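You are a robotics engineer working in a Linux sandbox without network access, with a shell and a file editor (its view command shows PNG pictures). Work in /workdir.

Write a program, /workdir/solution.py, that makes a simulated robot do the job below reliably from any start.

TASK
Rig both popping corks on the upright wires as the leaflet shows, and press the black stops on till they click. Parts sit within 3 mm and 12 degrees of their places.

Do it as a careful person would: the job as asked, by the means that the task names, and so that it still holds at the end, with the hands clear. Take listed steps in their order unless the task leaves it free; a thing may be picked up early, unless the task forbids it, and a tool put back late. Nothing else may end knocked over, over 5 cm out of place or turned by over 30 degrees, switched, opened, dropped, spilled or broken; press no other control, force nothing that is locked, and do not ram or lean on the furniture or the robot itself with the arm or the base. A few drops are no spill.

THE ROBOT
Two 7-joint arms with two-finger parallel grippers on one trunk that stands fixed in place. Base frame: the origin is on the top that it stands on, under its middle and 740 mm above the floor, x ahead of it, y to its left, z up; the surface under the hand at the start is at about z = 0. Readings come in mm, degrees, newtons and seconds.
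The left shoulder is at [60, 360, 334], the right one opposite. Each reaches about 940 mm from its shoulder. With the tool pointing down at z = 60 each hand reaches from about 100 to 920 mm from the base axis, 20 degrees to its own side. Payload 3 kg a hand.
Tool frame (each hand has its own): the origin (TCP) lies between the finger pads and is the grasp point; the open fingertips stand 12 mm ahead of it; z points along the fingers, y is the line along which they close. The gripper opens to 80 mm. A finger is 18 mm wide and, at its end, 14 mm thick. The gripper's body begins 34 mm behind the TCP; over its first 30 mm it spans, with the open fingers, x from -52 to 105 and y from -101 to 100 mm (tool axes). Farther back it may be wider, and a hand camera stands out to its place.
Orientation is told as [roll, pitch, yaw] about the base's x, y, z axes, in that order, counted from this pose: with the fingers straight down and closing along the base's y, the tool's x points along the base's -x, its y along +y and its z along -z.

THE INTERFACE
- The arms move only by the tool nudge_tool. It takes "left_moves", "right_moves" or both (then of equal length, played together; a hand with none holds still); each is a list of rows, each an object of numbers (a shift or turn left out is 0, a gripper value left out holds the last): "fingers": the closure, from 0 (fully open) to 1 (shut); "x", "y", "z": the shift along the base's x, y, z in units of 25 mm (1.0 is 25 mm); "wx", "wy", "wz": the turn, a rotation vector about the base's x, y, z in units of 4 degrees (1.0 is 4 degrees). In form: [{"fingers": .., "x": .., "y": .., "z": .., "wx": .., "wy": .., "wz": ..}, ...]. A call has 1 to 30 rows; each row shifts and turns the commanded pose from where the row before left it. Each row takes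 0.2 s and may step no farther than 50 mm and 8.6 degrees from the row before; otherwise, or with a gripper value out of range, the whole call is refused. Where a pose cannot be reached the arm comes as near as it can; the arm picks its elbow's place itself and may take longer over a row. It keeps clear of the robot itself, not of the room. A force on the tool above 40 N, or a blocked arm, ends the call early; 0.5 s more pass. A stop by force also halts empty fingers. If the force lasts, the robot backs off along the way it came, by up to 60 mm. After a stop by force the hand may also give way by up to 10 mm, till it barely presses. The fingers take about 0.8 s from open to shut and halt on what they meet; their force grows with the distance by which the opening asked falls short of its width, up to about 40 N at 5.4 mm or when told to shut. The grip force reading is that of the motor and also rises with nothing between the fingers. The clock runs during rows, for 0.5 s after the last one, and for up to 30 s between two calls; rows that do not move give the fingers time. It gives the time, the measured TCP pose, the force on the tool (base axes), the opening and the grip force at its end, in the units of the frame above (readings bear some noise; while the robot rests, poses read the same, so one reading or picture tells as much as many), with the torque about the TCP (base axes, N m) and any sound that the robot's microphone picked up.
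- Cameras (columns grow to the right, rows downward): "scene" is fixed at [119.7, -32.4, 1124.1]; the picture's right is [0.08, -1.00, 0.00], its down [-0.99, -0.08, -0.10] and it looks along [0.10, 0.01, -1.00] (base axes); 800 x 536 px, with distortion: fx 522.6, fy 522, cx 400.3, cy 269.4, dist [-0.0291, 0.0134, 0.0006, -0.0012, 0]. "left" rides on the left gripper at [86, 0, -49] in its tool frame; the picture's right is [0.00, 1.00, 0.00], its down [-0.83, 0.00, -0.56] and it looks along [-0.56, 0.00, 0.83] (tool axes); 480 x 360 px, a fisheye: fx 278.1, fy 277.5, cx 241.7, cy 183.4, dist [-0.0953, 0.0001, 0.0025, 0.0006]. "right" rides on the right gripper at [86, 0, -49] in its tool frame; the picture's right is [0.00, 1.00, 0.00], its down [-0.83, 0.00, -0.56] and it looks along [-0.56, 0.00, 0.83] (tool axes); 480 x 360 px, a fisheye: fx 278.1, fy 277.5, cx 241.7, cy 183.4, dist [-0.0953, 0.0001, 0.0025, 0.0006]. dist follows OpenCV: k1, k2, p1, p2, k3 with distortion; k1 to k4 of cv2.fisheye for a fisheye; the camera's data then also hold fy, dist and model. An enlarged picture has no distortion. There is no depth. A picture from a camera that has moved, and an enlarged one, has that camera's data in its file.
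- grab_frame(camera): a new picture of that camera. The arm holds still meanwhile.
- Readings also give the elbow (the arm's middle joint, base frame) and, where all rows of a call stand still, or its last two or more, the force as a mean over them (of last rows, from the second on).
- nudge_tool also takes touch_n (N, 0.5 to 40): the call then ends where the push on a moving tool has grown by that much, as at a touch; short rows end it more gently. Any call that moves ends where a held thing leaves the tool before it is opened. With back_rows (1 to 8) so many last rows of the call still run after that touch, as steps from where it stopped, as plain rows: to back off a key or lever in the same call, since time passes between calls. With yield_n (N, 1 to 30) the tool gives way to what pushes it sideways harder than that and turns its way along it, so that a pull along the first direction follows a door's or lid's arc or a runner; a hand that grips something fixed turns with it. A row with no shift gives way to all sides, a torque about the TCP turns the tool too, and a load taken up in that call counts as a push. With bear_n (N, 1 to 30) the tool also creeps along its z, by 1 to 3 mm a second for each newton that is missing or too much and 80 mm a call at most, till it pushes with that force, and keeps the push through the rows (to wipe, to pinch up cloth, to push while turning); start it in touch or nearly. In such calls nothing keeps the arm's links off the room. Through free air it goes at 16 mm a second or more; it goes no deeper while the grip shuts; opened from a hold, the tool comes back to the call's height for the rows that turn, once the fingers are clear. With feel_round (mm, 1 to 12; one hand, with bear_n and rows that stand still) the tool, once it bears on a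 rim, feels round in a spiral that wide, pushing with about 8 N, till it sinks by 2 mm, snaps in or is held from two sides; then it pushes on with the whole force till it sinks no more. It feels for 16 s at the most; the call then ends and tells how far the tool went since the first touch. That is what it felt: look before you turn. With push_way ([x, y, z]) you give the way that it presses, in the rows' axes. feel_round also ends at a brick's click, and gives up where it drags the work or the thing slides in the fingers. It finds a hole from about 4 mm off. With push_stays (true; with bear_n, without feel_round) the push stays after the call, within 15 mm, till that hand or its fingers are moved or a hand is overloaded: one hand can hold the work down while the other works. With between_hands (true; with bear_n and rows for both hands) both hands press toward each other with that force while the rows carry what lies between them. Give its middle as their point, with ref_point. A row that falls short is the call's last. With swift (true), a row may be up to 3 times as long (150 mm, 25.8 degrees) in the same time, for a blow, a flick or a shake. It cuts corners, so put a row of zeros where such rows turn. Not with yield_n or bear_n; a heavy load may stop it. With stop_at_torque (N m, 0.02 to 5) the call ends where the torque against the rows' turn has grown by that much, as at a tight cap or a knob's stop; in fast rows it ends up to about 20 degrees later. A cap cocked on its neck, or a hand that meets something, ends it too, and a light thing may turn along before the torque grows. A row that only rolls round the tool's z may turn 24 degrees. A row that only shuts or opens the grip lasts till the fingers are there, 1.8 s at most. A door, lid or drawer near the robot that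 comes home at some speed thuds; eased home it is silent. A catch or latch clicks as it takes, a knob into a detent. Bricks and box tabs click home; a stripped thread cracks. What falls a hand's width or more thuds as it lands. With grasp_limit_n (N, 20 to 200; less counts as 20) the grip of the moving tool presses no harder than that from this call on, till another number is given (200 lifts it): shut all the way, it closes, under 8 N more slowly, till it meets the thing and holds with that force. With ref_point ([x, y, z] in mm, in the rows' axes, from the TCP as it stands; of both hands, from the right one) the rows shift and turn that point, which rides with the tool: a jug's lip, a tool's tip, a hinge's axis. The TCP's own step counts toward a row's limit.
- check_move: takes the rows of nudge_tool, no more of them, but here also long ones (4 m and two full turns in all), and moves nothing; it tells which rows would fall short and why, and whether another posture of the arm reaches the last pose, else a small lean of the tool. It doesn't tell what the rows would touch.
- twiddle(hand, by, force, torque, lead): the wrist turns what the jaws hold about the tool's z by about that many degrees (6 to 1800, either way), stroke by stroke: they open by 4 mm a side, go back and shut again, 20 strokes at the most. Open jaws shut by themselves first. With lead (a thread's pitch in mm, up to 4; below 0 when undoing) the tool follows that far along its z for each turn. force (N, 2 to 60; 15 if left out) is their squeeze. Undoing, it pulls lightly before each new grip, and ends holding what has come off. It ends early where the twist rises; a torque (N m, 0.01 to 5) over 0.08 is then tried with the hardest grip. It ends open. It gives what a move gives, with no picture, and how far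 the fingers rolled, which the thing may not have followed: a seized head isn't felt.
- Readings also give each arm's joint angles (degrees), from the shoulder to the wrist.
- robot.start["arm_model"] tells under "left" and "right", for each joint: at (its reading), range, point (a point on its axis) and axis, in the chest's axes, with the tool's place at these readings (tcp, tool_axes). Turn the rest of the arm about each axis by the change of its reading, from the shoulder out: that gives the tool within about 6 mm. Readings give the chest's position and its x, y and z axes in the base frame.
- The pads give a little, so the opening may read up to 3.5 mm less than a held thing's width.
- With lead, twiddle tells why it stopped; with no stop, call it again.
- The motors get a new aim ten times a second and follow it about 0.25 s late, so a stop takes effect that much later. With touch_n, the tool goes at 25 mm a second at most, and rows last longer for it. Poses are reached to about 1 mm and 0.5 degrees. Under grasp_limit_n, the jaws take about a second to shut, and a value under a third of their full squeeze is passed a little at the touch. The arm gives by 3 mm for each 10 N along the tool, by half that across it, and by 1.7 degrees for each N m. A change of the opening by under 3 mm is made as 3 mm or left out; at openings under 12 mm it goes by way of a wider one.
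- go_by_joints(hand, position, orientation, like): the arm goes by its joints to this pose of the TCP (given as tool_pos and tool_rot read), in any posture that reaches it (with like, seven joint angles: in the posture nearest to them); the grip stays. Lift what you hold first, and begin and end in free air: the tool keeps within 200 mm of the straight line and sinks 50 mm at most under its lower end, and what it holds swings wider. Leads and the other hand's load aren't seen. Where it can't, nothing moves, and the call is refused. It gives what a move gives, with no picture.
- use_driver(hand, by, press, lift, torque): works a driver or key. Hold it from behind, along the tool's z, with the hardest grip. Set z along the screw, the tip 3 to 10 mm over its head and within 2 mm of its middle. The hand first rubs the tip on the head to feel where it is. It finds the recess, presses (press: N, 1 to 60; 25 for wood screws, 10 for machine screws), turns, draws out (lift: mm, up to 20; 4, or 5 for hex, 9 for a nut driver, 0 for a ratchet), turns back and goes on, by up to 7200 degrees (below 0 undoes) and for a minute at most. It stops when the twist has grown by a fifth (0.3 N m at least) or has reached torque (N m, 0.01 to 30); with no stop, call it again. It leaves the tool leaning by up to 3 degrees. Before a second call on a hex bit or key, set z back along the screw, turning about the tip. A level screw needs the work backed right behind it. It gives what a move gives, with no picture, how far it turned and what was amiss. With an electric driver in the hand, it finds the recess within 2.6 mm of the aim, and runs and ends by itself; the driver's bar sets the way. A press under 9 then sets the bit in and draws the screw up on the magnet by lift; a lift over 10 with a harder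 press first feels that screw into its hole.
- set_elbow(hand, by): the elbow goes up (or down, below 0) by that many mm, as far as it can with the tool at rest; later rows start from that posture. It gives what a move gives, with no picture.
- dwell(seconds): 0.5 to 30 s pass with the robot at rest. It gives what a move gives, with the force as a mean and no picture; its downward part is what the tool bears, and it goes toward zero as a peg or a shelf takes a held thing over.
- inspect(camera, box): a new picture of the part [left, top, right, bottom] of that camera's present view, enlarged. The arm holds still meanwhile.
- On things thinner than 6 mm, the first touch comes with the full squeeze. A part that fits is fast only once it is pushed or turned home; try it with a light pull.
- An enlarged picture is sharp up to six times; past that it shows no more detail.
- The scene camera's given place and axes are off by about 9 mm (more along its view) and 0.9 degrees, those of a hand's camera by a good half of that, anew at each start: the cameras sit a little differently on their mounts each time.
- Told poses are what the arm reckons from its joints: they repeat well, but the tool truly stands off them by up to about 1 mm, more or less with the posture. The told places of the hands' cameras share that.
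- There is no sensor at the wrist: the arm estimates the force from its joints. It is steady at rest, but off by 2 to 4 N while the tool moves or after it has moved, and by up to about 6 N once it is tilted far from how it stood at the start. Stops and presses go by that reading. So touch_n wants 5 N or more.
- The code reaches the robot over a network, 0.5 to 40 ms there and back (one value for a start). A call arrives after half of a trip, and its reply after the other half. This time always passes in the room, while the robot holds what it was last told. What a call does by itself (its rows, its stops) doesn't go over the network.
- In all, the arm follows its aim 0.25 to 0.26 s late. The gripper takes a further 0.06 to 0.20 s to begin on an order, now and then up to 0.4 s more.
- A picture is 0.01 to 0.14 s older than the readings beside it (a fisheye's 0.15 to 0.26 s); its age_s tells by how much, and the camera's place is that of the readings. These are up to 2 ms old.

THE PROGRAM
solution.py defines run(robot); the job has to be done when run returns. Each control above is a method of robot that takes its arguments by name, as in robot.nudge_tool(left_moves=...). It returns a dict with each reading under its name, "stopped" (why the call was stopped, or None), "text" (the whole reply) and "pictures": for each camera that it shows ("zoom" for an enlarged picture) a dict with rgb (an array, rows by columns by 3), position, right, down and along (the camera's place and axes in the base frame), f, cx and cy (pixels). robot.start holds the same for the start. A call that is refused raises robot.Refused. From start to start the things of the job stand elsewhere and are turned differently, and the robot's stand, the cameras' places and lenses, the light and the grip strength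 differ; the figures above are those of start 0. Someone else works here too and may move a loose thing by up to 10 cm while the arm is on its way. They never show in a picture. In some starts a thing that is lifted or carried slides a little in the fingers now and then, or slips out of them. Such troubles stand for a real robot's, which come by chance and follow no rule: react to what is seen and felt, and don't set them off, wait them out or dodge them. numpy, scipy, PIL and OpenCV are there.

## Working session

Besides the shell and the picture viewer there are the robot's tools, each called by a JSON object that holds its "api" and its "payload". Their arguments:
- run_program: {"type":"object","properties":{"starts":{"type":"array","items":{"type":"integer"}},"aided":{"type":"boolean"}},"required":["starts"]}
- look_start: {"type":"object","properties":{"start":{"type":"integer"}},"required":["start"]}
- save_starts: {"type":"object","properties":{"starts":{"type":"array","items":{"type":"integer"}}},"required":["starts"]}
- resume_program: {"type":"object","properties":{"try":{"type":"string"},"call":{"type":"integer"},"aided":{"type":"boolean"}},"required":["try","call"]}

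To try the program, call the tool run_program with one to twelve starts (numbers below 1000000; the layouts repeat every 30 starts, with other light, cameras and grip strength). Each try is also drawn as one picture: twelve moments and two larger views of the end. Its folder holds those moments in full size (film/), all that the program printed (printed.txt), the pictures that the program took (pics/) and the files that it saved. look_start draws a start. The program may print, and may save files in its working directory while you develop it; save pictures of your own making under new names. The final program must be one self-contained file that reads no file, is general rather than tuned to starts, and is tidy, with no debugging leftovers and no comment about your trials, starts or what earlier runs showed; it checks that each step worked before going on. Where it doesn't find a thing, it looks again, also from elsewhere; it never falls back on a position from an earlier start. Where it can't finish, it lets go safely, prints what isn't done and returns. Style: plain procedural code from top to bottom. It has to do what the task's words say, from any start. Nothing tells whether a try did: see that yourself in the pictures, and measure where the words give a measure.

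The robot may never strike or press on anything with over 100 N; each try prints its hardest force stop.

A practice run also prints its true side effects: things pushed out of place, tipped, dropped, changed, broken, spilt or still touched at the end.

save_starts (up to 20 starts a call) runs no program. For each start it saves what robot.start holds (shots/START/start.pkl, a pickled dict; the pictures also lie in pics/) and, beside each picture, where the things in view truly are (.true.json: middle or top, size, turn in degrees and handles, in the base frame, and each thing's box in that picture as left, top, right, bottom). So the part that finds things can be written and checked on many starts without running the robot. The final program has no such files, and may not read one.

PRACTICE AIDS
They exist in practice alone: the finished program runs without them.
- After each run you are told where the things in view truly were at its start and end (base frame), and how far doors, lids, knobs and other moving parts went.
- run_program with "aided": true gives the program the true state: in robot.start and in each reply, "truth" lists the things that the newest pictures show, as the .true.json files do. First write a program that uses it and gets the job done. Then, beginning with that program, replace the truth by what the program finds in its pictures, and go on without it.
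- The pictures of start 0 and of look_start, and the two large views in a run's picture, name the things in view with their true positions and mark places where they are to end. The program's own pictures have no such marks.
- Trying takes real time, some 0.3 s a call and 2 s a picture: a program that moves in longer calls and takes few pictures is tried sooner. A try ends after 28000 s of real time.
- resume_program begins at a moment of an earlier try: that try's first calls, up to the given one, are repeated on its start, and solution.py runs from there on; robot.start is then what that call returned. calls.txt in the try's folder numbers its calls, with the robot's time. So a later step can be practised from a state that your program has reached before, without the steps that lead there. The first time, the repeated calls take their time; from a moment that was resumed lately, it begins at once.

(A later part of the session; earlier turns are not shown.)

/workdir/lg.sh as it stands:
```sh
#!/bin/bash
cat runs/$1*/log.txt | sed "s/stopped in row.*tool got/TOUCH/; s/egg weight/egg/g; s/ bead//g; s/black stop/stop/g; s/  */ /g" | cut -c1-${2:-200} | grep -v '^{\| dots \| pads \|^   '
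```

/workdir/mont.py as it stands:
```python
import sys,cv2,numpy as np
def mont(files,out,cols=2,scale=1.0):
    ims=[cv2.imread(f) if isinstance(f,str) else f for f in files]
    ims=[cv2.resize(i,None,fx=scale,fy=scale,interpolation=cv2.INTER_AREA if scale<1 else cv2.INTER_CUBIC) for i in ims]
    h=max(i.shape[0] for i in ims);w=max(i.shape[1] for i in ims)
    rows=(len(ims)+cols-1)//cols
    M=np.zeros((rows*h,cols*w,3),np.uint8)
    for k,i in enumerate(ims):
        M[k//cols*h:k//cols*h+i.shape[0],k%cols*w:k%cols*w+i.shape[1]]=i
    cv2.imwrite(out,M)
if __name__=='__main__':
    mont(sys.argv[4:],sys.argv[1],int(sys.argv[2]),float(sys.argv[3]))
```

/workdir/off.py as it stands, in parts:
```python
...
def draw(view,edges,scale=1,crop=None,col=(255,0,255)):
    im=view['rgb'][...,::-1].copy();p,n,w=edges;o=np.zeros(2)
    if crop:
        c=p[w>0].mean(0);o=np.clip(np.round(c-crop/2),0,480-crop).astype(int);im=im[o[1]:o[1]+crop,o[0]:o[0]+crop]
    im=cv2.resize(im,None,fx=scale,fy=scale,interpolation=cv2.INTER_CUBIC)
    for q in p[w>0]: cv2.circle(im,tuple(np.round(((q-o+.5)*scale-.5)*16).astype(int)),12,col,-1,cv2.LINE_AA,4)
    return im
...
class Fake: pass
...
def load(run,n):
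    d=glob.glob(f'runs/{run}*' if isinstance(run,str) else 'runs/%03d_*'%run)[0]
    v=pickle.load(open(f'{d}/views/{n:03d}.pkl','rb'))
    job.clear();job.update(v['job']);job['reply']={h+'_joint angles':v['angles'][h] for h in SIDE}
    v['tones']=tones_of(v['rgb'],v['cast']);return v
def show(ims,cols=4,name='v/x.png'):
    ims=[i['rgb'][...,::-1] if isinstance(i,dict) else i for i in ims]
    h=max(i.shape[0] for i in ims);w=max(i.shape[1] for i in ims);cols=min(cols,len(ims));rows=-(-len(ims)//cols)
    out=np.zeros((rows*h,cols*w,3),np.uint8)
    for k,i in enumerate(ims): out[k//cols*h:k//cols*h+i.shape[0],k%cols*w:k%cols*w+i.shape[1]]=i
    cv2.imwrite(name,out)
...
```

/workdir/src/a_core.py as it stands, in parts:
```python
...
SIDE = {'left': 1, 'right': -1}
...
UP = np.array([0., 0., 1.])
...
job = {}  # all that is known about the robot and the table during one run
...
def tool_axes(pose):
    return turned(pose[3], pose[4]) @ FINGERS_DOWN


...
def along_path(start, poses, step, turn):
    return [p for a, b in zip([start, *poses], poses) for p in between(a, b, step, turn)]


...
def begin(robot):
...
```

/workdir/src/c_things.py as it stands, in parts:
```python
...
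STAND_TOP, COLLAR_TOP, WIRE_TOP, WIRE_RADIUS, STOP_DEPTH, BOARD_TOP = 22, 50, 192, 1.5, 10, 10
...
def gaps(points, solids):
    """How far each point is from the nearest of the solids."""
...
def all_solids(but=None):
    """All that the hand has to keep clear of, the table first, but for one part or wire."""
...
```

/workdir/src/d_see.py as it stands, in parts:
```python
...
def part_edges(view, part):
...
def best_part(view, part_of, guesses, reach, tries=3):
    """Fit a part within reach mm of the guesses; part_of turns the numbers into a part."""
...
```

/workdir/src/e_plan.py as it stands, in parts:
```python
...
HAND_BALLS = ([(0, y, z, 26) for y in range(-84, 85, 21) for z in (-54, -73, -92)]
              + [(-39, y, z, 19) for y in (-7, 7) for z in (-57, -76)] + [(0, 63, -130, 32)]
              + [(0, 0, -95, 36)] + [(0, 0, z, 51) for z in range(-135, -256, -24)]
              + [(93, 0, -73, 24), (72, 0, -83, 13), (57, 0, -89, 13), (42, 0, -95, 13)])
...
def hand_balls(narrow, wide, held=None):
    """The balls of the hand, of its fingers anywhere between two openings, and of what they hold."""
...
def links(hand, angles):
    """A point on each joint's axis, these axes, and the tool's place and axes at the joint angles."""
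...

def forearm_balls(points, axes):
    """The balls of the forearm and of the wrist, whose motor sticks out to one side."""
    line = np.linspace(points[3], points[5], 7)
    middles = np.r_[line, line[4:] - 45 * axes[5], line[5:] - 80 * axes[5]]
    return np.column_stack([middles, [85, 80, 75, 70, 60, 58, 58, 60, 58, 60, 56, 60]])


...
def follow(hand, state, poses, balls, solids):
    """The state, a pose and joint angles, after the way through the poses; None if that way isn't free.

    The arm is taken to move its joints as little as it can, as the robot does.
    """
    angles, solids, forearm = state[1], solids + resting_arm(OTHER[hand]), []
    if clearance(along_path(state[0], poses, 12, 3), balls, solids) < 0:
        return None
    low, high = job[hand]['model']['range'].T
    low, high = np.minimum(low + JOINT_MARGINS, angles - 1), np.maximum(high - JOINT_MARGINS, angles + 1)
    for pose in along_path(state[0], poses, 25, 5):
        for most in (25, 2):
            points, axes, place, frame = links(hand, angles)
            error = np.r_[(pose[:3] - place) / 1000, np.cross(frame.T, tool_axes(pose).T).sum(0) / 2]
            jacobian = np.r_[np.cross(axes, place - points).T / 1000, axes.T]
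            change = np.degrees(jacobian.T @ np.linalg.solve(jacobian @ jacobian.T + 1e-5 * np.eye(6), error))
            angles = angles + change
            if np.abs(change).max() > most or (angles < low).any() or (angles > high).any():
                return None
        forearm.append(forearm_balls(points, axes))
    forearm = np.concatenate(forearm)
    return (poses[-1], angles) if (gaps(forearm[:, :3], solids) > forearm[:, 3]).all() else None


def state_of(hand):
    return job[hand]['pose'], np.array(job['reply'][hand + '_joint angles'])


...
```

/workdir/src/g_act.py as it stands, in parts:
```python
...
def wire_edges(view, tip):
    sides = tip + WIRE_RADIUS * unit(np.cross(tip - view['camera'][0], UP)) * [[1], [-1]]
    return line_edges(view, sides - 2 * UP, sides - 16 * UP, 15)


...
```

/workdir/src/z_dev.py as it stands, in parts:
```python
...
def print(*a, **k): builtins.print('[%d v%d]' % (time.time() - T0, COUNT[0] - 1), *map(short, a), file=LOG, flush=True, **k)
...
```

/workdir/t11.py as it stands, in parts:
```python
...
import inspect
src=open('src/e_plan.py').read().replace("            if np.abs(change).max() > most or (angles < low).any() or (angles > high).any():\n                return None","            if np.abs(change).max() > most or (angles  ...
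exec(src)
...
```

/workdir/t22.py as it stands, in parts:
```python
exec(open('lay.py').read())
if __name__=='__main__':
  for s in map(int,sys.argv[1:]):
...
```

```bash
cd /workdir && cat > t31.py <<'EOF'
exec(open('off.py').read())
def report(hand,state,pose,opening=25):
    angles=state[1]
    for p in along_path(state[0],[pose],5,2):
        for _ in range(2):
            points, axes, place, frame = links(hand, angles)
            error = np.r_[(p[:3] - place) / 1000, np.cross(frame.T, tool_axes(p).T).sum(0) / 2]
            J = np.r_[np.cross(axes, place - points).T / 1000, axes.T]
            angles = angles+np.degrees(J.T @ np.linalg.solve(J @ J.T + 1e-5 * np.eye(6), error))
    points, axes, place, frame = links(hand, angles)
    print(' angles',angles.round(),'\n pts',points[3:].round().tolist(),'ax6',axes[5])
    S=all_solids()
    F=forearm_balls(points,axes);H=hand_balls(14,opening);HP=np.c_[pose[:3]+H[:,:3]@tool_axes(pose).T,H[:,3]]
    for name,B,L in (('fore',F,F),('hand',HP,H)):
        g=np.array([gaps(B[:,:3],[s])-B[:,3] for s in S])
        for k in np.argsort(g.min(1))[:4]:
            j=g[k].argmin();print('  ',name,'gap %.1f'%g[k].min(),'solid',k,S[k][:7].round(),'ball',L[j].round())
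if __name__=='__main__':
  for n,pose in ((92,[503.7,-39.5,20.6,10,0]),(89,[496.4,-45.6,37.7,200,20])):
    v=load('019_start2',n);print(n,job['right']['pose'],v['angles']['right'])
    report('right',state_of('right'),np.array(pose,float))
EOF
OMP_NUM_THREADS=1 python t31.py; sed -n 50,60p runs/019_start2/log.txt | cut -c1-220;  sed -n 108,119p runs/019_start2/log.txt | cut -c1-220
```

```text
92 [502.65 -39.36  73.3   10.     0.  ] [20.5, 26.1, 14.3, 127.1, -13.3, 28.3, 35.3]
 angles [ 23.  34.  11. 125. -16.  23.  37.] 
 pts [[278.0, -251.0, 552.0], [444.0, -104.0, 228.0], [444.0, -104.0, 228.0], [504.0, -39.0, 121.0]] ax6 [-0.74  0.68 -0.  ]
   fore gap 4.8 solid 27 [ 390. -110.   96.    0.    0.   96.    3.] ball [ 444. -104.  228.   58.]
   fore gap 26.4 solid 25 [ 390. -110.  118.    0.    0.   33.   19.] ball [ 444. -104.  228.   58.]
   fore gap 54.0 solid 26 [390. -10.  96.   0.   0.  96.   3.] ball [ 444. -104.  228.   58.]
   fore gap 59.2 solid 21 [390. -10. 118.   0.   0.  33.  20.] ball [ 444. -104.  228.   58.]
   hand gap 0.5 solid 28 [498. -40.   7.   0.   0.   7.   7.] ball [ 5. 11.  4.  4.]
   hand gap 5.5 solid 14 [ 682. -189.  108.   60.  215.  150.    0.] ball [-39.   7. -57.  19.]
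   hand gap 6.7 solid 21 [390. -10. 118.   0.   0.  33.  20.] ball [ 93.   0. -73.  24.]
   hand gap 12.6 solid 0 [   0.    0.  -50. 2000. 2000.   50.    0.] ball [-5. 11.  4.  4.]
89 [496.28 -40.71  75.64 200.    20.  ] [27.2, 24.9, 1.7, 133.3, -64.3, 4.3, -107.6]
 angles [ 34.  31.  -6. 129. -74.  -0. -97.] 
 pts [[259.0, -237.0, 562.0], [451.0, -155.0, 229.0], [451.0, -155.0, 229.0], [464.0, -57.0, 132.0]] ax6 [-0.92 -0.21 -0.34]
   fore gap 23.9 solid 27 [ 390. -110.   96.    0.    0.   96.    3.] ball [ 451. -155.  229.   58.]
   fore gap 38.3 solid 25 [ 390. -110.  118.    0.    0.   33.   19.] ball [ 451. -155.  229.   58.]
   fore gap 77.6 solid 14 [ 682. -189.  108.   60.  215.  150.    0.] ball [ 524. -139.  256.   60.]
   fore gap 97.5 solid 15 [ 727. -181.  134.   35.  215.  134.    0.] ball [ 524. -139.  256.   60.]
   hand gap 10.6 solid 21 [390. -10. 118.   0.   0.  33.  20.] ball [  0. -63. -92.  26.]
   hand gap 10.9 solid 25 [ 390. -110.  118.    0.    0.   33.   19.] ball [   0.    0. -135.   51.]
   hand gap 12.7 solid 27 [ 390. -110.   96.    0.    0.   96.    3.] ball [   0.    0. -183.   51.]
   hand gap 14.4 solid 28 [498. -40.   7.   0.   0.   7.   7.] ball [ -5. -11.   4.   4.]
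[245 v45] held [ -3.41   4.96 150.16] still (0.86 [ -3.33   5.   150.44]) slid (0.87 [ -3.12   4.91 150.53]) 
[259 v45] lower [  0.76   0.15 169.11] False (-0.20 1.30 1.30) None
[261 v45] let go thud
[266 v46] sits egg weight 0.94 [0.36 0.6  1.8 ]
[266 v46] ===== brass bead
[272 v48] glance right {brass bead [305.09 -60.91   6.5 ] [0. 0. 1.] 1.23} {brass bead [305.87 -61.46   6.49] [0. 0. 1.] 1.21}
[279 v48] grasp {right [305.87 -61.46  14.68  20.    10.  ] 0 13.40 24.74 {brass bead [-1.42  0.    8.06] [ 0.17 -0.   -0.98] 1.21 True} [0.16 0.06 0.98] 6.79} 170.00
[282 v48] The brass bead: the right arm was stopped on its way (stopped in row 20 (right hand): the force on the tool passed its limit at 78 N (the readings are from after the stop); the commanded pose is now the measure
[293 v50] glance right {brass bead [305.87 -61.46   6.49] [0. 0. 1.] 1.21 True} {brass bead [305.95 -61.49   6.49] [-0.  0.  1.] 1.21}
[301 v50] grasp {right [305.95 -61.49  14.68   0.    10.  ] 0 13.40 24.74 {brass bead [-1.42  0.    8.06] [ 0.17  0.   -0.98] 1.21 True} [ 0.17 -0.    0.98] 7.39} 170.00
[306 v51] hover {brass bead [306.06 -61.74   6.54] [0. 0. 1.] 1.14}
[526 v80] sits green cork 1.22 [ 1.04  0.95 -0.84]
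[526 v80] ===== red bead
[531 v82] glance right {red bead [498.57 -40.01   7.  ] [ 0. -0.  1.] 1.23} {red bead [498.41 -40.07   7.  ] [ 0. -0.  1.] 1.22}
[540 v82] grasp {right [496.6  -40.91  15.64 205.    20.  ] 2 14 25.40 {red bead [-1.07 -0.    8.8 ] [ 0.34  0.   -0.94] 1.22 True} [0. 0. 1.] 20.59} 110.00
[547 v83] hover {red bead [498.16 -40.34   7.13] [-0. -0.  1.] 1.16}
[552 v83] approach [-0.75 -1.62 41.86] stopped in row 2 (right hand): the force on the tool changed by as much as was asked; the commanded pose now lies on the row's line, as far along as the tool got
[554 v83] The red bead: it didn't come between the fingers.
[566 v85] glance right {red bead [498.16 -40.34   7.13] [-0. -0.  1.] 1.16 True} {red bead [498.54 -40.     7.  ] [ 0. -0.  1.] 1.22}
[578 v85] grasp {right [502.97 -39.22  13.3   10.     0.  ] 4.50 14 25.40 {red bead [ 4.5 -0.   6.3] [-0. -0. -1.] 1.22 True} [-0. -0.  1.] 25.65} 250.00
[584 v86] hover {red bead [498.43 -40.41   7.11] [ 0. -0.  1.] 1.19}
[588 v86] approach [ 1.03  0.73 12.8 ] stopped in row 5 (right hand): the arm was blocked (forearm on something outside); the commanded pose is now the measured one
[590 v86] The red bead: it didn't come between the fingers.
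```

View /workdir/runs/019_start2/film/10_832s.png

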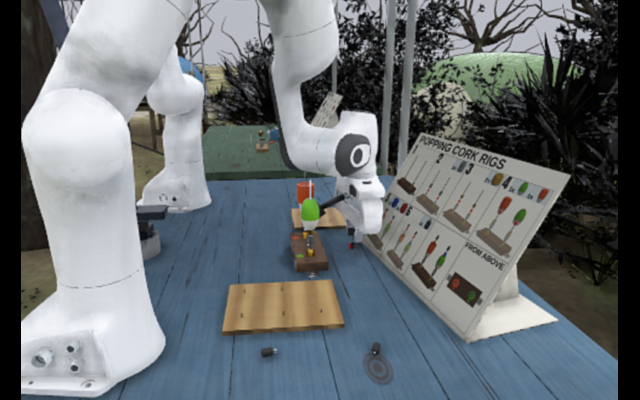

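```bash
cd /workdir && cat > t32.py <<'EOF'
exec(open('off.py').read())
ims=[]
for s in (0,2):
    r=Fake();r.start=pickle.load(open(f'shots/{s}/start.pkl','rb'));begin(r)
    c=r.start['pictures']['scene'];im=c['rgb'][...,::-1].copy()
    R=np.array([c['right'],c['down'],c['along']])
    for h in SIDE:
        P,A,_,_=links(h,state_of(h)[1]);print(h,state_of(h)[1],A[5])
        for b in forearm_balls(P,A):
            q=R@(b[:3]-c['position']);u=q[:2]/q[2]*c['f']+[c['cx'],c['cy']]
            cv2.circle(im,tuple(u.round().astype(int)),int(b[3]*c['f']/q[2]),(0,0,255),1)
    ims.append(im)
show(ims,1)
EOF
OMP_NUM_THREADS=1 python t32.py; grep -n "axes\[5\]" old/src_a/*.py
```

```text
left [  3.6 -22.7   0.8 141.1   0.4  61.5   4.2] [ 0.07  1.   -0.  ]
right [ 16.   -1.6   4.5 117.4   0.1  64.2  20.5] [-0.35  0.94 -0.  ]
left [ 14.2   3.1   4.7 111.6  -0.3  65.3  19. ] [0.33 0.95 0.  ]
right [  4.5   0.3   0.4 106.6   0.1  73.    4.8] [-0.08  1.    0.  ]
old/src_a/e_plan.py:71:        forearm += [*np.linspace(points[3], points[5], 6), points[5] + 45 * axes[5], points[5] - 45 * axes[5]]
```

View /workdir/v/x.png

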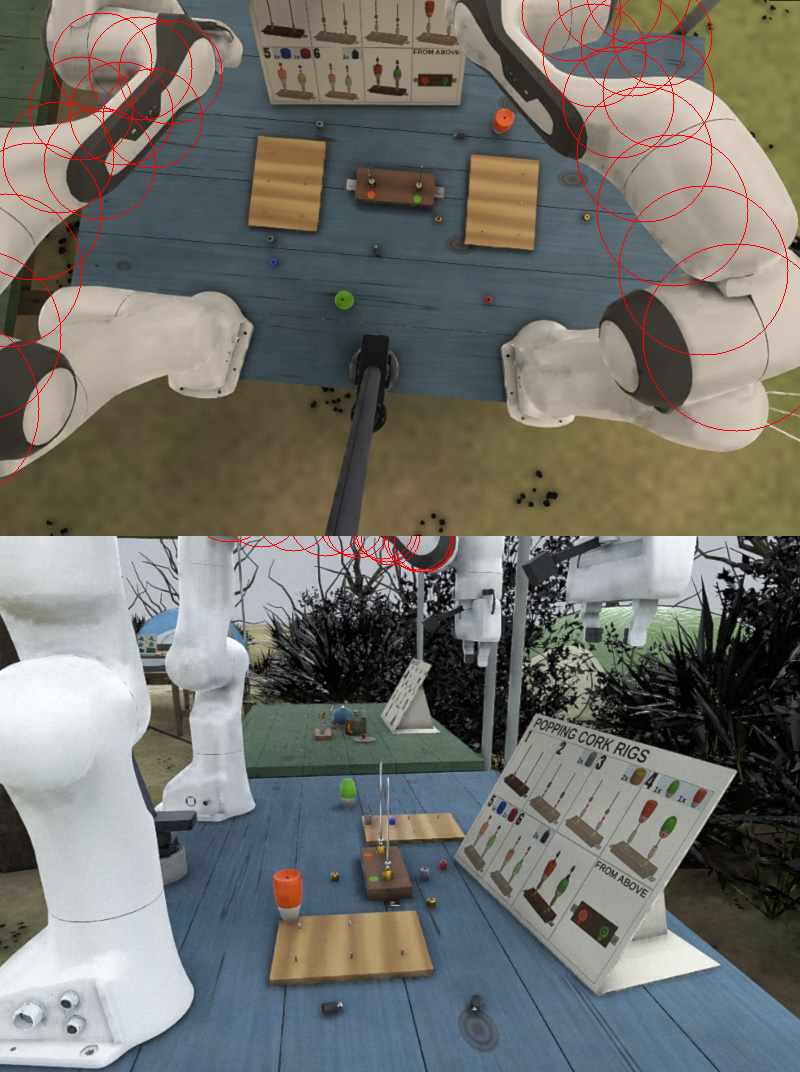

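```bash
cd /workdir && python - <<'EOF'
p='src/e_plan.py';s=open(p).read()
s=s.replace('''def forearm_balls(points, axes):
    """The balls of the forearm and of the wrist, whose motor sticks out to one side."""
    line = np.linspace(points[3], points[5], 7)
    middles = np.r_[line, line[4:] - 45 * axes[5], line[5:] - 80 * axes[5]]
''','''def forearm_balls(hand, points, axes):
    """The balls of the forearm and of the wrist, whose motor sticks out toward the other arm."""
    line, inward = np.linspace(points[3], points[5], 7), -SIDE[hand] * axes[5]
    middles = np.r_[line, line[4:] + 45 * inward, line[5:] + 80 * inward]
''').replace("forearm_balls(points, axes))","forearm_balls(hand, points, axes))")
open(p,'w').write(s)
EOF
sed -i 's/forearm_balls(points,axes)/forearm_balls(hand,points,axes)/' t31.py
cat > t32.py <<'EOF'
exec(open('off.py').read())
ims=[]
for s in range(30):
    r=Fake();r.start=pickle.load(open(f'shots/{s}/start.pkl','rb'));begin(r)
    c=r.start['pictures']['scene'];im=c['rgb'][...,::-1].copy()
    R=np.array([c['right'],c['down'],c['along']]);n=0
    for h in SIDE:
        P,A,T,F=links(h,state_of(h)[1])
        H=np.array(HAND_BALLS,float);H[:,:3]=T+H[:,:3]@F.T
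        for B,col in ((forearm_balls(h,P,A),(0,0,255)),(H,(0,200,0))):
          for b in B:
            q=R@(b[:3]-c['position'])
            if q[2]<50: continue
            u=q[:2]/q[2]*c['f']+[c['cx'],c['cy']]
            n+=(col[2]>0)*(0<u[0]<im.shape[1])*(0<u[1]<im.shape[0])
            cv2.circle(im,tuple(u.round().astype(int)),int(b[3]*c['f']/q[2]),col,1)
    ims.append((n,s,im))
ims.sort(key=lambda e:-e[0]);print([(n,s) for n,s,_ in ims])
show([i for _,_,i in ims[:4]],2)
EOF
OMP_NUM_THREADS=1 python t32.py;OMP_NUM_THREADS=1 python t31.py | grep fore
```

```text
[(np.int64(24), 6), (np.int64(22), 0), (np.int64(17), 20), (np.int64(16), 21), (np.int64(16), 22), (np.int64(13), 10), (np.int64(12), 1), (np.int64(10), 9), (np.int64(10), 13), (np.int64(7), 8), (np.int64(6), 18), (np.int64(5), 17), (np.int64(4), 29), (np.int64(3), 19), (np.int64(2), 2), (np.int64(1), 16), (np.int64(0), 3), (np.int64(0), 4), (np.int64(0), 5), (np.int64(0), 7), (np.int64(0), 11), (np.int64(0), 12), (np.int64(0), 14), (np.int64(0), 15), (np.int64(0), 23), (np.int64(0), 24), (np.int64(0), 25), (np.int64(0), 26), (np.int64(0), 27), (np.int64(0), 28)]
   fore gap -8.2 solid 26 [390. -10.  96.   0.   0.  96.   3.] ball [385. -50. 228.  60.]
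   fore gap -7.4 solid 27 [ 390. -110.   96.    0.    0.   96.    3.] ball [411. -74. 228.  60.]
   fore gap 19.2 solid 21 [390. -10. 118.   0.   0.  33.  20.] ball [385. -50. 228.  60.]
   fore gap 19.8 solid 25 [ 390. -110.  118.    0.    0.   33.   19.] ball [411. -74. 228.  60.]
   fore gap -0.5 solid 27 [ 390. -110.   96.    0.    0.   96.    3.] ball [ 409. -165.  213.   60.]
   fore gap 7.1 solid 25 [ 390. -110.  118.    0.    0.   33.   19.] ball [ 377. -172.  201.   60.]
   fore gap 69.6 solid 24 [ 390. -110.   78.    0.    0.    6.    7.] ball [ 377. -172.  201.   60.]
   fore gap 81.1 solid 23 [ 390. -110.   61.    0.    0.   11.    8.] ball [ 377. -172.  201.   60.]
```

View /workdir/v/x.png

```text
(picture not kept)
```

```bash
cd /workdir; ./lg.sh 019_start6 210 | grep -B4 -A1 "The egg\|The brass" | cut -c1-210; echo; ./lg.sh 019_start4 210 | grep -B4 "The egg"
```

```text
[200 v38] sits egg 0.92 [ 0.12 -0.27 0.42]
[200 v38] ===== egg
[210 v40] glance right {egg [226.53 -80.56 11. ] [-0. 0. 1.] 0.93} {egg [226.57 -80.68 11.01] [ 0. -0. 1.] 0.86}
[219 v40] grasp {right [226.57 -80.68 16.15 60. 30. ] 0 15.00 26.50 {egg [-2.57 0. 4.46] [ 0.5 -0. -0.87] 0.86 True} [0.25 0.43 0.87] 4.03} 110.00
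[222 v40] The egg: the right arm was stopped on its way (stopped in row 18 (right hand): the force on the tool passed its limit at 44 N (the readings are from after the stop); the commanded pose is now the meas
[233 v42] glance right {egg [226.57 -80.68 11.01] [ 0. -0. 1.] 0.86 True} {egg [226.35 -80.76 11.01] [ 0. -0. 1.] 0.85}
[241 v42] grasp {right [226.35 -80.76 16.15 -30. 30. ] 0 15.00 26.50 {egg [-2.57 0. 4.46] [ 0.5 0. -0.87] 0.85 True} [ 0.43 -0.25 0.87] 4.33} 170.00
[246 v43] hover {egg [226.76 -85.54 7.5 ] [0.97 0.26 0. ] 0.06}
[246 v43] The egg: it is no longer in its place.
[257 v45] glance right {egg [226.35 -80.76 11.01] [ 0. -0. 1.] 0.85 True} {egg [ 229.52 -103.35 7.51] [0.28 0.96 0. ] 0.16}
--
[332 v57] glance right {brass [481.4 -64.7 6.49] [-0. -0. 1.] 1.22} {brass [480.88 -64.64 6.49] [-0. 0. 1.] 1.21}
[338 v57] grasp {right [479.01 -63.96 13.3 -20. 0. ] -2 13.40 24.74 {brass [-2. -0. 6.81] [ 0. -0. -1.] 1.21 True} [-0. -0. 1.] 10.07} 110.00
[342 v58] hover {brass [480.71 -64.71 6.54] [ 0. -0. 1.] 1.19}
[346 v58] approach [1.77 0.73 7.1 ] stopped in row 6 (right hand): the arm was blocked; the commanded pose is now the measured one
[348 v58] The brass: it didn't come between the fingers.
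[358 v60] glance right {brass [480.71 -64.71 6.54] [ 0. -0. 1.] 1.19 True} {brass [480.74 -64.59 6.49] [-0. 0. 1.] 1.21}
[365 v60] grasp {right [478.86 -63.9 13.3 -20. 0. ] -2 13.40 24.74 {brass [-2. -0. 6.81] [ 0. -0. -1.] 1.21 True} [-0. -0. 1.] 20.07} 110.00
[369 v61] hover {brass [480.74 -65. 6.54] [ 0. -0. 1.] 1.19}
[372 v61] approach [0.34 0.22 5.9 ] stopped in row 6 (right hand): the arm was blocked (forearm on something outside); the commanded pose is now the measured one
[374 v61] The brass: it didn't come between the fingers.
[384 v63] glance right {brass [480.74 -65. 6.54] [ 0. -0. 1.] 1.19 True} {brass [480.59 -64.73 6.49] [-0. -0. 1.] 1.21}

[200 v40] glance left {egg [469.12 -15.66 11. ] [-0. -0. 1.] 0.86} {egg [469.15 -16.04 11.01] [ 0. -0. 1.] 0.86}
[207 v40] grasp {right [469.15 -16.04 14.68 20. 10. ] 0 15.00 26.50 {egg [-0.64 0. 3.61] [ 0.17 -0. -0.98] 0.86 True} [0.16 0.06 0.98] 8.59} 170.00
[212 v41] hover {egg [468.99 -17.34 11.03] [ 0. -0. 1.] 0.73}
[217 v41] approach [2.71 1.44 5.22] stopped in row 6 (right hand): the arm was blocked (forearm on something outside); the commanded pose is now the measured one
[218 v41] The egg: it didn't come between the fingers.
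[229 v43] glance right {egg [468.99 -17.34 11.03] [ 0. -0. 1.] 0.73 True} {egg [468.71 -16.47 11. ] [ 0. -0. 1.] 0.80}
[242 v43] grasp {right [468.71 -16.47 14.68 20. 10. ] 0 15.00 26.50 {egg [-0.64 0. 3.62] [ 0.17 -0. -0.98] 0.80 True} [0.16 0.06 0.98] 18.58} 170.00
[247 v44] hover {egg [469.02 -17.31 11.04] [ 0. -0. 1.] 0.71}
[252 v44] approach [2.48 1.81 5.22] stopped in row 7 (right hand): the arm was blocked (forearm on something outside); the commanded pose is now the measured one
[253 v44] The egg: it didn't come between the fingers.
```

```bash
cd /workdir && ./lg.sh 019_start6 200 | sed -n '/===== stop/,$p' | head -48 | cut -c1-175
```

```text
[740 v109] ===== stop
[745 v111] glance left {stop [273.22 123.09 6.45] [0.59 0.81 0. ] 0.77} {stop [273.54 123.36 6.45] [0.58 0.81 0. ] 0.80}
[749 v111] grasp {left [271.79 120.92 15.95 48.36 -25. ] 0 12.90 26.19 {stop [1.31 0. 9.87] [-0.91 0. 0.42] 0.80 True} [-0.28 -0.32 0.91] 5.28} 250.00
[754 v112] hover {stop [269.54 117.32 6.55] [-0.58 -0.81 -0. ] 0.74}
[754 v112] The stop: it lies otherwise than it seemed.
[759 v112] grasp {left [ 271.29 119.75 16.15 -125.78 30. ] 0 12.90 24.19 {stop [-7.4 -0. 6.82] [-0.87 -0. -0.5 ] 0.74 True} [-0.29 -0.41 0.87] 10.65} 170.00
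[764 v113] hover {stop [273.3 123.59 6.4 ] [0.57 0.82 0. ] 0.79}
[764 v113] The stop: it lies otherwise than it seemed.
[769 v113] grasp {left [271.58 121.14 15.95 48.92 -25. ] 0 12.90 26.19 {stop [1.33 0. 9.92] [-0.91 0. 0.42] 0.79 True} [-0.28 -0.32 0.91] 15.49} 250.00
[773 v114] hover {stop [269.54 116.67 6.51] [-0.58 -0.81 -0. ] 0.75}
[773 v114] The stop: it lies otherwise than it seemed.
[779 v114] grasp {left [ 271.29 119.1 16.15 -125.78 30. ] 0 12.90 24.19 {stop [-7.42 -0. 6.85] [-0.87 -0. -0.5 ] 0.75 True} [-0.29 -0.41 0.87] 20.79} 170.00
[783 v115] hover {stop [273.33 123.1 6.4 ] [0.58 0.82 0. ] 0.80}
[783 v115] The stop: it lies otherwise than it seemed.
[792 v115] grasp {right [271.6 120.65 16.15 234.82 30. ] 0 12.90 24.19 {stop [-2.28 0. 9.94] [0.87 0. 0.5 ] 0.80 True} [-0.29 -0.41 0.87] 23.93} 170.00
[799 v116] hover {stop [273.21 123.62 6.42] [0.58 0.81 0. ] 0.77}
[801 v116] approach [-9.17 -9.38 20.35] stopped in row 2 (right hand): the arm was blocked (forearm on something outside); the commanded pose is now the measured one
[802 v116] The stop: it didn't come between the fingers.
[814 v118] glance left {stop [273.21 123.62 6.42] [0.58 0.81 0. ] 0.77 True} {stop [273.69 123.58 6.45] [0.59 0.81 0. ] 0.83}
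[820 v118] grasp {left [271.93 121.15 15.95 48.18 -25. ] 0 12.90 26.19 {stop [1.31 0. 9.87] [-0.91 0. 0.42] 0.83 True} [-0.28 -0.31 0.91] 25.28} 250.00
[825 v119] hover {stop [269.23 117. 6.57] [-0.59 -0.81 -0. ] 0.75}
[825 v119] The stop: it lies otherwise than it seemed.
[830 v119] grasp {left [ 270.99 119.43 16.15 -125.94 30. ] 0 12.90 24.19 {stop [-7.39 0. 6.8 ] [-0.87 -0. -0.5 ] 0.75 True} [-0.29 -0.4 0.87] 30.60} 170.00
[835 v120] hover {stop [272.99 123.26 6.4 ] [0.57 0.82 0. ] 0.75}
[835 v120] The stop: it lies otherwise than it seemed.
[846 v120] grasp {right [271.26 120.81 16.15 234.9 30. ] 0 12.90 24.19 {stop [-2.28 -0. 9.94] [0.87 0. 0.5 ] 0.75 True} [-0.29 -0.41 0.87] 33.94} 170.00
[853 v121] hover {stop [272.98 123.68 6.42] [0.57 0.82 0. ] 0.80}
[855 v121] approach [-7.26 -9.62 23.05] stopped in row 2 (right hand): the arm was blocked (forearm on something outside); the commanded pose is now the measured one
[856 v121] The stop: it didn't come between the fingers.
[869 v123] glance left {stop [272.98 123.68 6.42] [0.57 0.82 0. ] 0.80 True} {stop [273.51 123.67 6.45] [0.59 0.81 0. ] 0.86}
[880 v123] grasp {left [271.74 121.25 15.95 48. -25. ] 0 12.90 26.19 {stop [1.31 0. 9.87] [-0.91 0. 0.42] 0.86 True} [-0.28 -0.31 0.91] 35.27} 250.00
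[885 v124] hover {stop [269.39 116.91 6.51] [-0.59 -0.81 -0. ] 0.74}
[885 v124] The stop: it lies otherwise than it seemed.
[890 v124] grasp {left [ 271.15 119.35 16.15 -125.82 30. ] 0 12.90 24.19 {stop [-7.42 -0. 6.85] [-0.87 -0. -0.5 ] 0.74 True} [-0.29 -0.41 0.87] 40.77} 170.00
[895 v125] hover {stop [272.92 123.42 6.41] [0.57 0.82 0. ] 0.76}
[895 v125] The stop: it lies otherwise than it seemed.
[907 v125] grasp {left [271.98 122.8 16.21 67.37 40. ] 2 12.90 22.90 {stop [-7.01 -0. 6.9 ] [-0.77 -0. -0.64] 0.76 True} [0.25 0.59 0.77] 69.58} 110.00
[910 v126] hover {stop [273.33 123.23 6.41] [ 0.57 0.82 -0. ] 0.81}
[915 v126] approach [-0.6 1.49 2.19] TOUCH
[915 v126] grip 11.90 (1.60 1.70 0.90)
[918 v127] held [ -7.55 9.32 -129.99] still (0.73 [ -7.16 9.92 -130. ]) slid (0.75 [ -6.98 9.9 -131.05]) 
[919 v127] way 30.00 -50.00 170.00
[931 v129] wire 0.59 [-0.03 -0.77 0. ]
[932 v130] held [ -7.16 9.92 -130. ] still (0.50 [ -7. 10.19 -129.98]) slid (0.54 [ -4.72 9.04 -130.42]) 
[942 v130] lower [ 0.26 -0.92 182.71] False (0.50 2.60 2.70) None
[943 v130] lower [ 0.06 -0.96 181.69] True (0.20 1.40 0.50) None
[946 v130] lower [ -1.27 -1.28 174.19] False (-3.00 4.70 20.00) snap
[947 v130] let go None
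```

```bash
cd /workdir && ./lg.sh 019_start1 200 | sed -n '/===== blue/,$p' | head -62 | cut -c1-165
```

```text
[559 v86] ===== blue
[568 v88] glance left {blue [190.46 229.1 6.99] [ 0. -0. 1.] 1.20} {blue [190.47 229.44 6.99] [0. 0. 1.] 1.19}
[579 v88] grasp {left [192.11 228.29 16.21 -35. 40. ] 2 14 25.40 {blue [-4.39 -0. 8.35] [ 0.64 0. -0.77] 1.19 True} [ 0.53 -0.37 0.77] 2.94} 110.00
[584 v89] hover {blue [180.42 229.67 7. ] [-0.01 1. 0. ] 0.05}
[584 v89] The blue: it is no longer in its place.
[592 v91] glance left {blue [190.47 229.44 6.99] [0. 0. 1.] 1.19 True} {blue [180.31 227.16 7. ] [ 1. -0. -0.] 0.04}
[598 v93] glance left {blue [190.47 229.44 6.99] [0. 0. 1.] 1.19 True} {blue [198.93 219.85 7. ] [0.04 1. 0. ] 0.05}
[602 v95] glance left {blue [194.26 299.79 6.99] [-0. 0. 1.] 1.21} {blue [194.7 299.39 6.99] [-0. -0. 1.] 1.17}
[610 v95] grasp {left [196.58 298.7 16.21 -20. 40. ] 2 14 25.40 {blue [-4.39 0. 8.34] [ 0.64 -0. -0.77] 1.17 True} [ 0.6 -0.22 0.77] 2.48} 110.00
[614 v96] hover {blue [194.16 299.29 7.04] [ 0. -0. 1.] 1.20}
[618 v96] approach [ 0.16 0.6 -0.11] None
[620 v96] grip 12.40 (0.00 -3.50 -0.80)
[623 v97] held [ -4.33 8.19 140. ] still (1.26 [ -4.04 8.5 140.15]) slid (1.26 [ -3.91 8.49 141.65]) 
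[623 v97] way -15.00 39.85 170.00
[636 v99] wire 0.86 [-0.46 -0.26 -0. ]
[637 v100] held [ -4.04 8.5 140.15] still (1.14 [ -3.53 9.24 139.87]) slid (1.16 [ -3.66 9.47 143.5 ]) 
[649 v100] lower [ -0.31 -0.44 173.24] False (-2.20 -2.00 1.90) None
[650 v100] let go None
[658 v101] sits blue 0.99 [-0.11 0.54 1.17]
[658 v101] ===== stop
[663 v103] glance right {stop [205.06 -83.09 6.45] [-0.25 -0.97 0. ] 0.75} {stop [205.59 -83.18 6.44] [-0.2 -0.98 -0. ] 0.65}
[672 v103] grasp {left [ 206.19 -80.24 13.3 -101.55 0. ] 0 12.90 24.19 {stop [-3. -0. 6.86] [-1. -0. 0.] 0.65 True} [-0. -0. 1.] 11.59} 170.00
[678 v104] hover {stop [204.97 -83.99 6.46] [-0.22 -0.98 0. ] 0.74}
[681 v104] approach [ 0.08 0.06 -0.1 ] None
[682 v104] grip 12.20 (-1.00 -2.10 1.80)
[686 v105] held [ -3.08 6.74 -90.01] still (0.86 [ -3.06 6.77 -90.08]) slid (0.85 [ -3.43 6.89 -92.24]) 
[687 v105] way -90.00 -89.92 250.00
[699 v107] wire 0.57 [0.9 1.88 0. ]
[700 v108] held [ -3.06 6.77 -90.08] still (1.05 [ -3.15 6.73 -89.96]) slid (0.99 [ -3.86 7.05 -92.38]) 
[709 v108] lower [ 0.55 0.8 189.77] True (-4.00 -1.60 3.60) None
[712 v109] held [ -3.15 6.73 -89.96] still (0.91 [ -3.17 6.75 -90. ]) slid (0.90 [ -3.99 7.11 -93.63]) 
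[720 v109] lower [ 0.59 3.37 191.37] True (-2.80 -2.50 3.10) None
[722 v110] held [ -3.17 6.75 -90. ] still (0.92 [ -3.19 6.76 -90.04]) slid (0.89 [ -4.03 7.12 -93.47]) 
[731 v110] lower [ 1.45 0.26 190.69] True (-2.00 0.50 1.70) None
[733 v111] held [ -3.19 6.76 -90.04] still (0.90 [ -3.21 6.76 -90.09]) slid (0.89 [ -4.05 7.11 -93.79]) 
[742 v111] lower [ 3.04 1.15 191.41] True (-2.80 0.40 2.60) None
[744 v112] held [ -3.21 6.76 -90.09] still (0.87 [ -3.26 6.76 -90.09]) slid (0.88 [ -4.1 7.13 -93.61]) 
[753 v112] lower [ -0.36 1.35 189.26] True (-1.30 -1.70 4.00) None
[756 v113] held [ -3.26 6.76 -90.09] still (0.71 [ -3.16 6.88 -90.3 ]) slid (0.82 [ -3.92 7.11 -95.07]) 
[764 v113] lower [ 1.48 5.27 191.09] True (-1.30 -1.10 2.00) None
[767 v114] held [ -3.16 6.88 -90.3 ] still (0.76 [ -3.17 6.88 -90.4 ]) slid (0.86 [ -3.88 7.06 -95.23]) 
[772 v114] lower [ 0.91 -1.15 189.9 ] True (-3.10 -0.40 2.50) None
[775 v115] held [ -3.17 6.88 -90.4 ] still (0.84 [ -3.24 6.79 -90.41]) slid (0.92 [ -4.11 7.14 -94.49]) 
[784 v115] lower [ 1.27 6.07 190.94] True (-1.80 -1.40 2.60) None
[786 v116] held [ -3.24 6.79 -90.41] still (0.82 [ -3.26 6.78 -90.51]) slid (0.90 [ -4.06 7.09 -94.63]) 
[794 v116] lower [ 1.35 -3.82 190.84] True (-3.20 -0.40 3.00) None
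[796 v116] The stop: it didn't go onto the wire.
[797 v117] held [ -3.26 6.78 -90.51] still (0.86 [ -3.41 6.74 -90.18]) slid (0.87 [ -4.38 7.25 -92.5 ]) 
[805 v117] set down [ 240. 0. 13.72 -135. 0. ] 250.00
[818 v117] let go None
[830 v119] glance right {stop [238.16 -1.94 7.67] [-0.71 -0.71 0.01] 0.74 True} {stop [238.26 -1.17 6.45] [-0.71 -0.71 -0. ] 0.72}
[839 v119] grasp {left [ 240.38 0.95 13.3 -135.08 0. ] 0 12.90 24.19 {stop [-3. -0. 6.85] [-1. 0. 0.] 0.72 True} [-0. -0. 1.] 9.35} 170.00
[844 v120] hover {stop [237.9 -2.39 6.5 ] [-0.7 -0.72 0. ] 0.76}
[849 v120] approach [ 0.61 -0.06 0.5 ] None
[850 v120] grip 12.20 (-3.50 -1.80 0.40)
[853 v121] held [ -3.38 7.3 -90.04] still (0.91 [ -3.41 7.08 -90.2 ]) slid (0.80 [ -3.62 7.11 -92.13]) 
[854 v121] way -90.00 -89.80 250.00
[867 v123] wire 0.50 [0.93 1.86 0. ]
[869 v124] held [ -3.41 7.08 -90.2 ] still (1.03 [ -3.38 7.26 -90.1 ]) slid (1.00 [ -4.09 7.62 -92.48]) 
[877 v124] lower [ 0.29 -0.34 182.57] False (-1.00 0.30 3.70) None
[879 v124] lower [ -0.3 -0.42 181.44] True (-1.20 0.50 0.50) snap
[881 v124] let go None
```

```bash
cd /workdir && cat > t33.py <<'EOF'
exec(open('off.py').read())
ims=[]
for n in (106,107,122,123):
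    v=load('019_start1',n);tip=job['wires'][0]['foot']+WIRE_TOP*UP
    ims.append(draw(v,wire_edges(v,tip)))
for n in (111,112,113,114):
    v=load('019_start6',n);p={'kind':'black stop','middle':np.array([273.5,123.6,6.45]),'axis':np.array([.585,.811,0])}
    ims.append(draw(v,part_edges(v,p)))
    s=best_part(v,lambda m:dict(p,middle=m),[(p['middle'],[3,3,.3])],4);print(n,s['score'],s['middle'])
show(ims,4)
EOF
OMP_NUM_THREADS=1 python t33.py; grep -h " wire " runs/019_start*/log.txt | grep -v "The " | cut -d' ' -f4- | tr '\n' ';' | tr -s ' '
```

```text
111 0.8020858977377981 [273.55 123.35   6.45]
112 0.2039853822691666 [273.45 122.76   6.54]
113 0.7826216355472667 [273.34 123.54   6.4 ]
114 0.20196199109383134 [273.46 122.12   6.48]
0.70 [0.18 0.19 0. ];0.53 [-0.08 0.31 0. ];0.84 [-0.37 -0.19 0. ];0.65 [ 0.04 0.34 -0. ];0.98 [-0.18 -0.06 0. ];0.77 [-0.28 -0.31 0. ];0.87 [-0.13 0.39 0. ];0.86 [-0.46 -0.26 -0. ];0.57 [0.9 1.88 0. ];0.50 [0.93 1.86 0. ];0.87 [0.25 0.2 0. ];0.80 [-0.4 -0. -0. ];0.63 [0.44 0.16 0. ];0.80 [0.18 0.1 0. ];0.59 [0.65 0.4 0. ];0.67 [0.44 0.16 0. ];0.39 [-0.34 -0.05 0. ];0.86 [ 0.61 -0.2 0. ];0.67 [ 0.05 -0.42 0. ];0.97 [-1.14 -1.57 -0. ];0.61 [ 0.03 -0.23 0. ];0.81 [-0.86 -1.39 0. ];0.56 [-0.34 -1.05 -0. ];0.80 [-0.13 -0.55 0. ];1.04 [ 0.01 -1.44 0. ];0.87 [-0.24 -0.45 0. ];1.03 [-0.28 -1.39 0. ];0.43 [-0.68 -1.27 0. ];0.60 [-0.13 0.08 -0. ];0.94 [-0.47 -0.25 0. ];0.73 [ 0.62 -1.29 0. ];0.96 [-0.56 0.05 0. ];0.85 [-0.41 -0.05 0. ];0.81 [-0.16 -0.03 0. ];0.95 [-0.37 -0.2 0. ];0.83 [ 0.62 -1.24 -0. ];0.59 [-0.03 -0.77 0. ];0.85 [-0.66 -0.06 0. ];
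```

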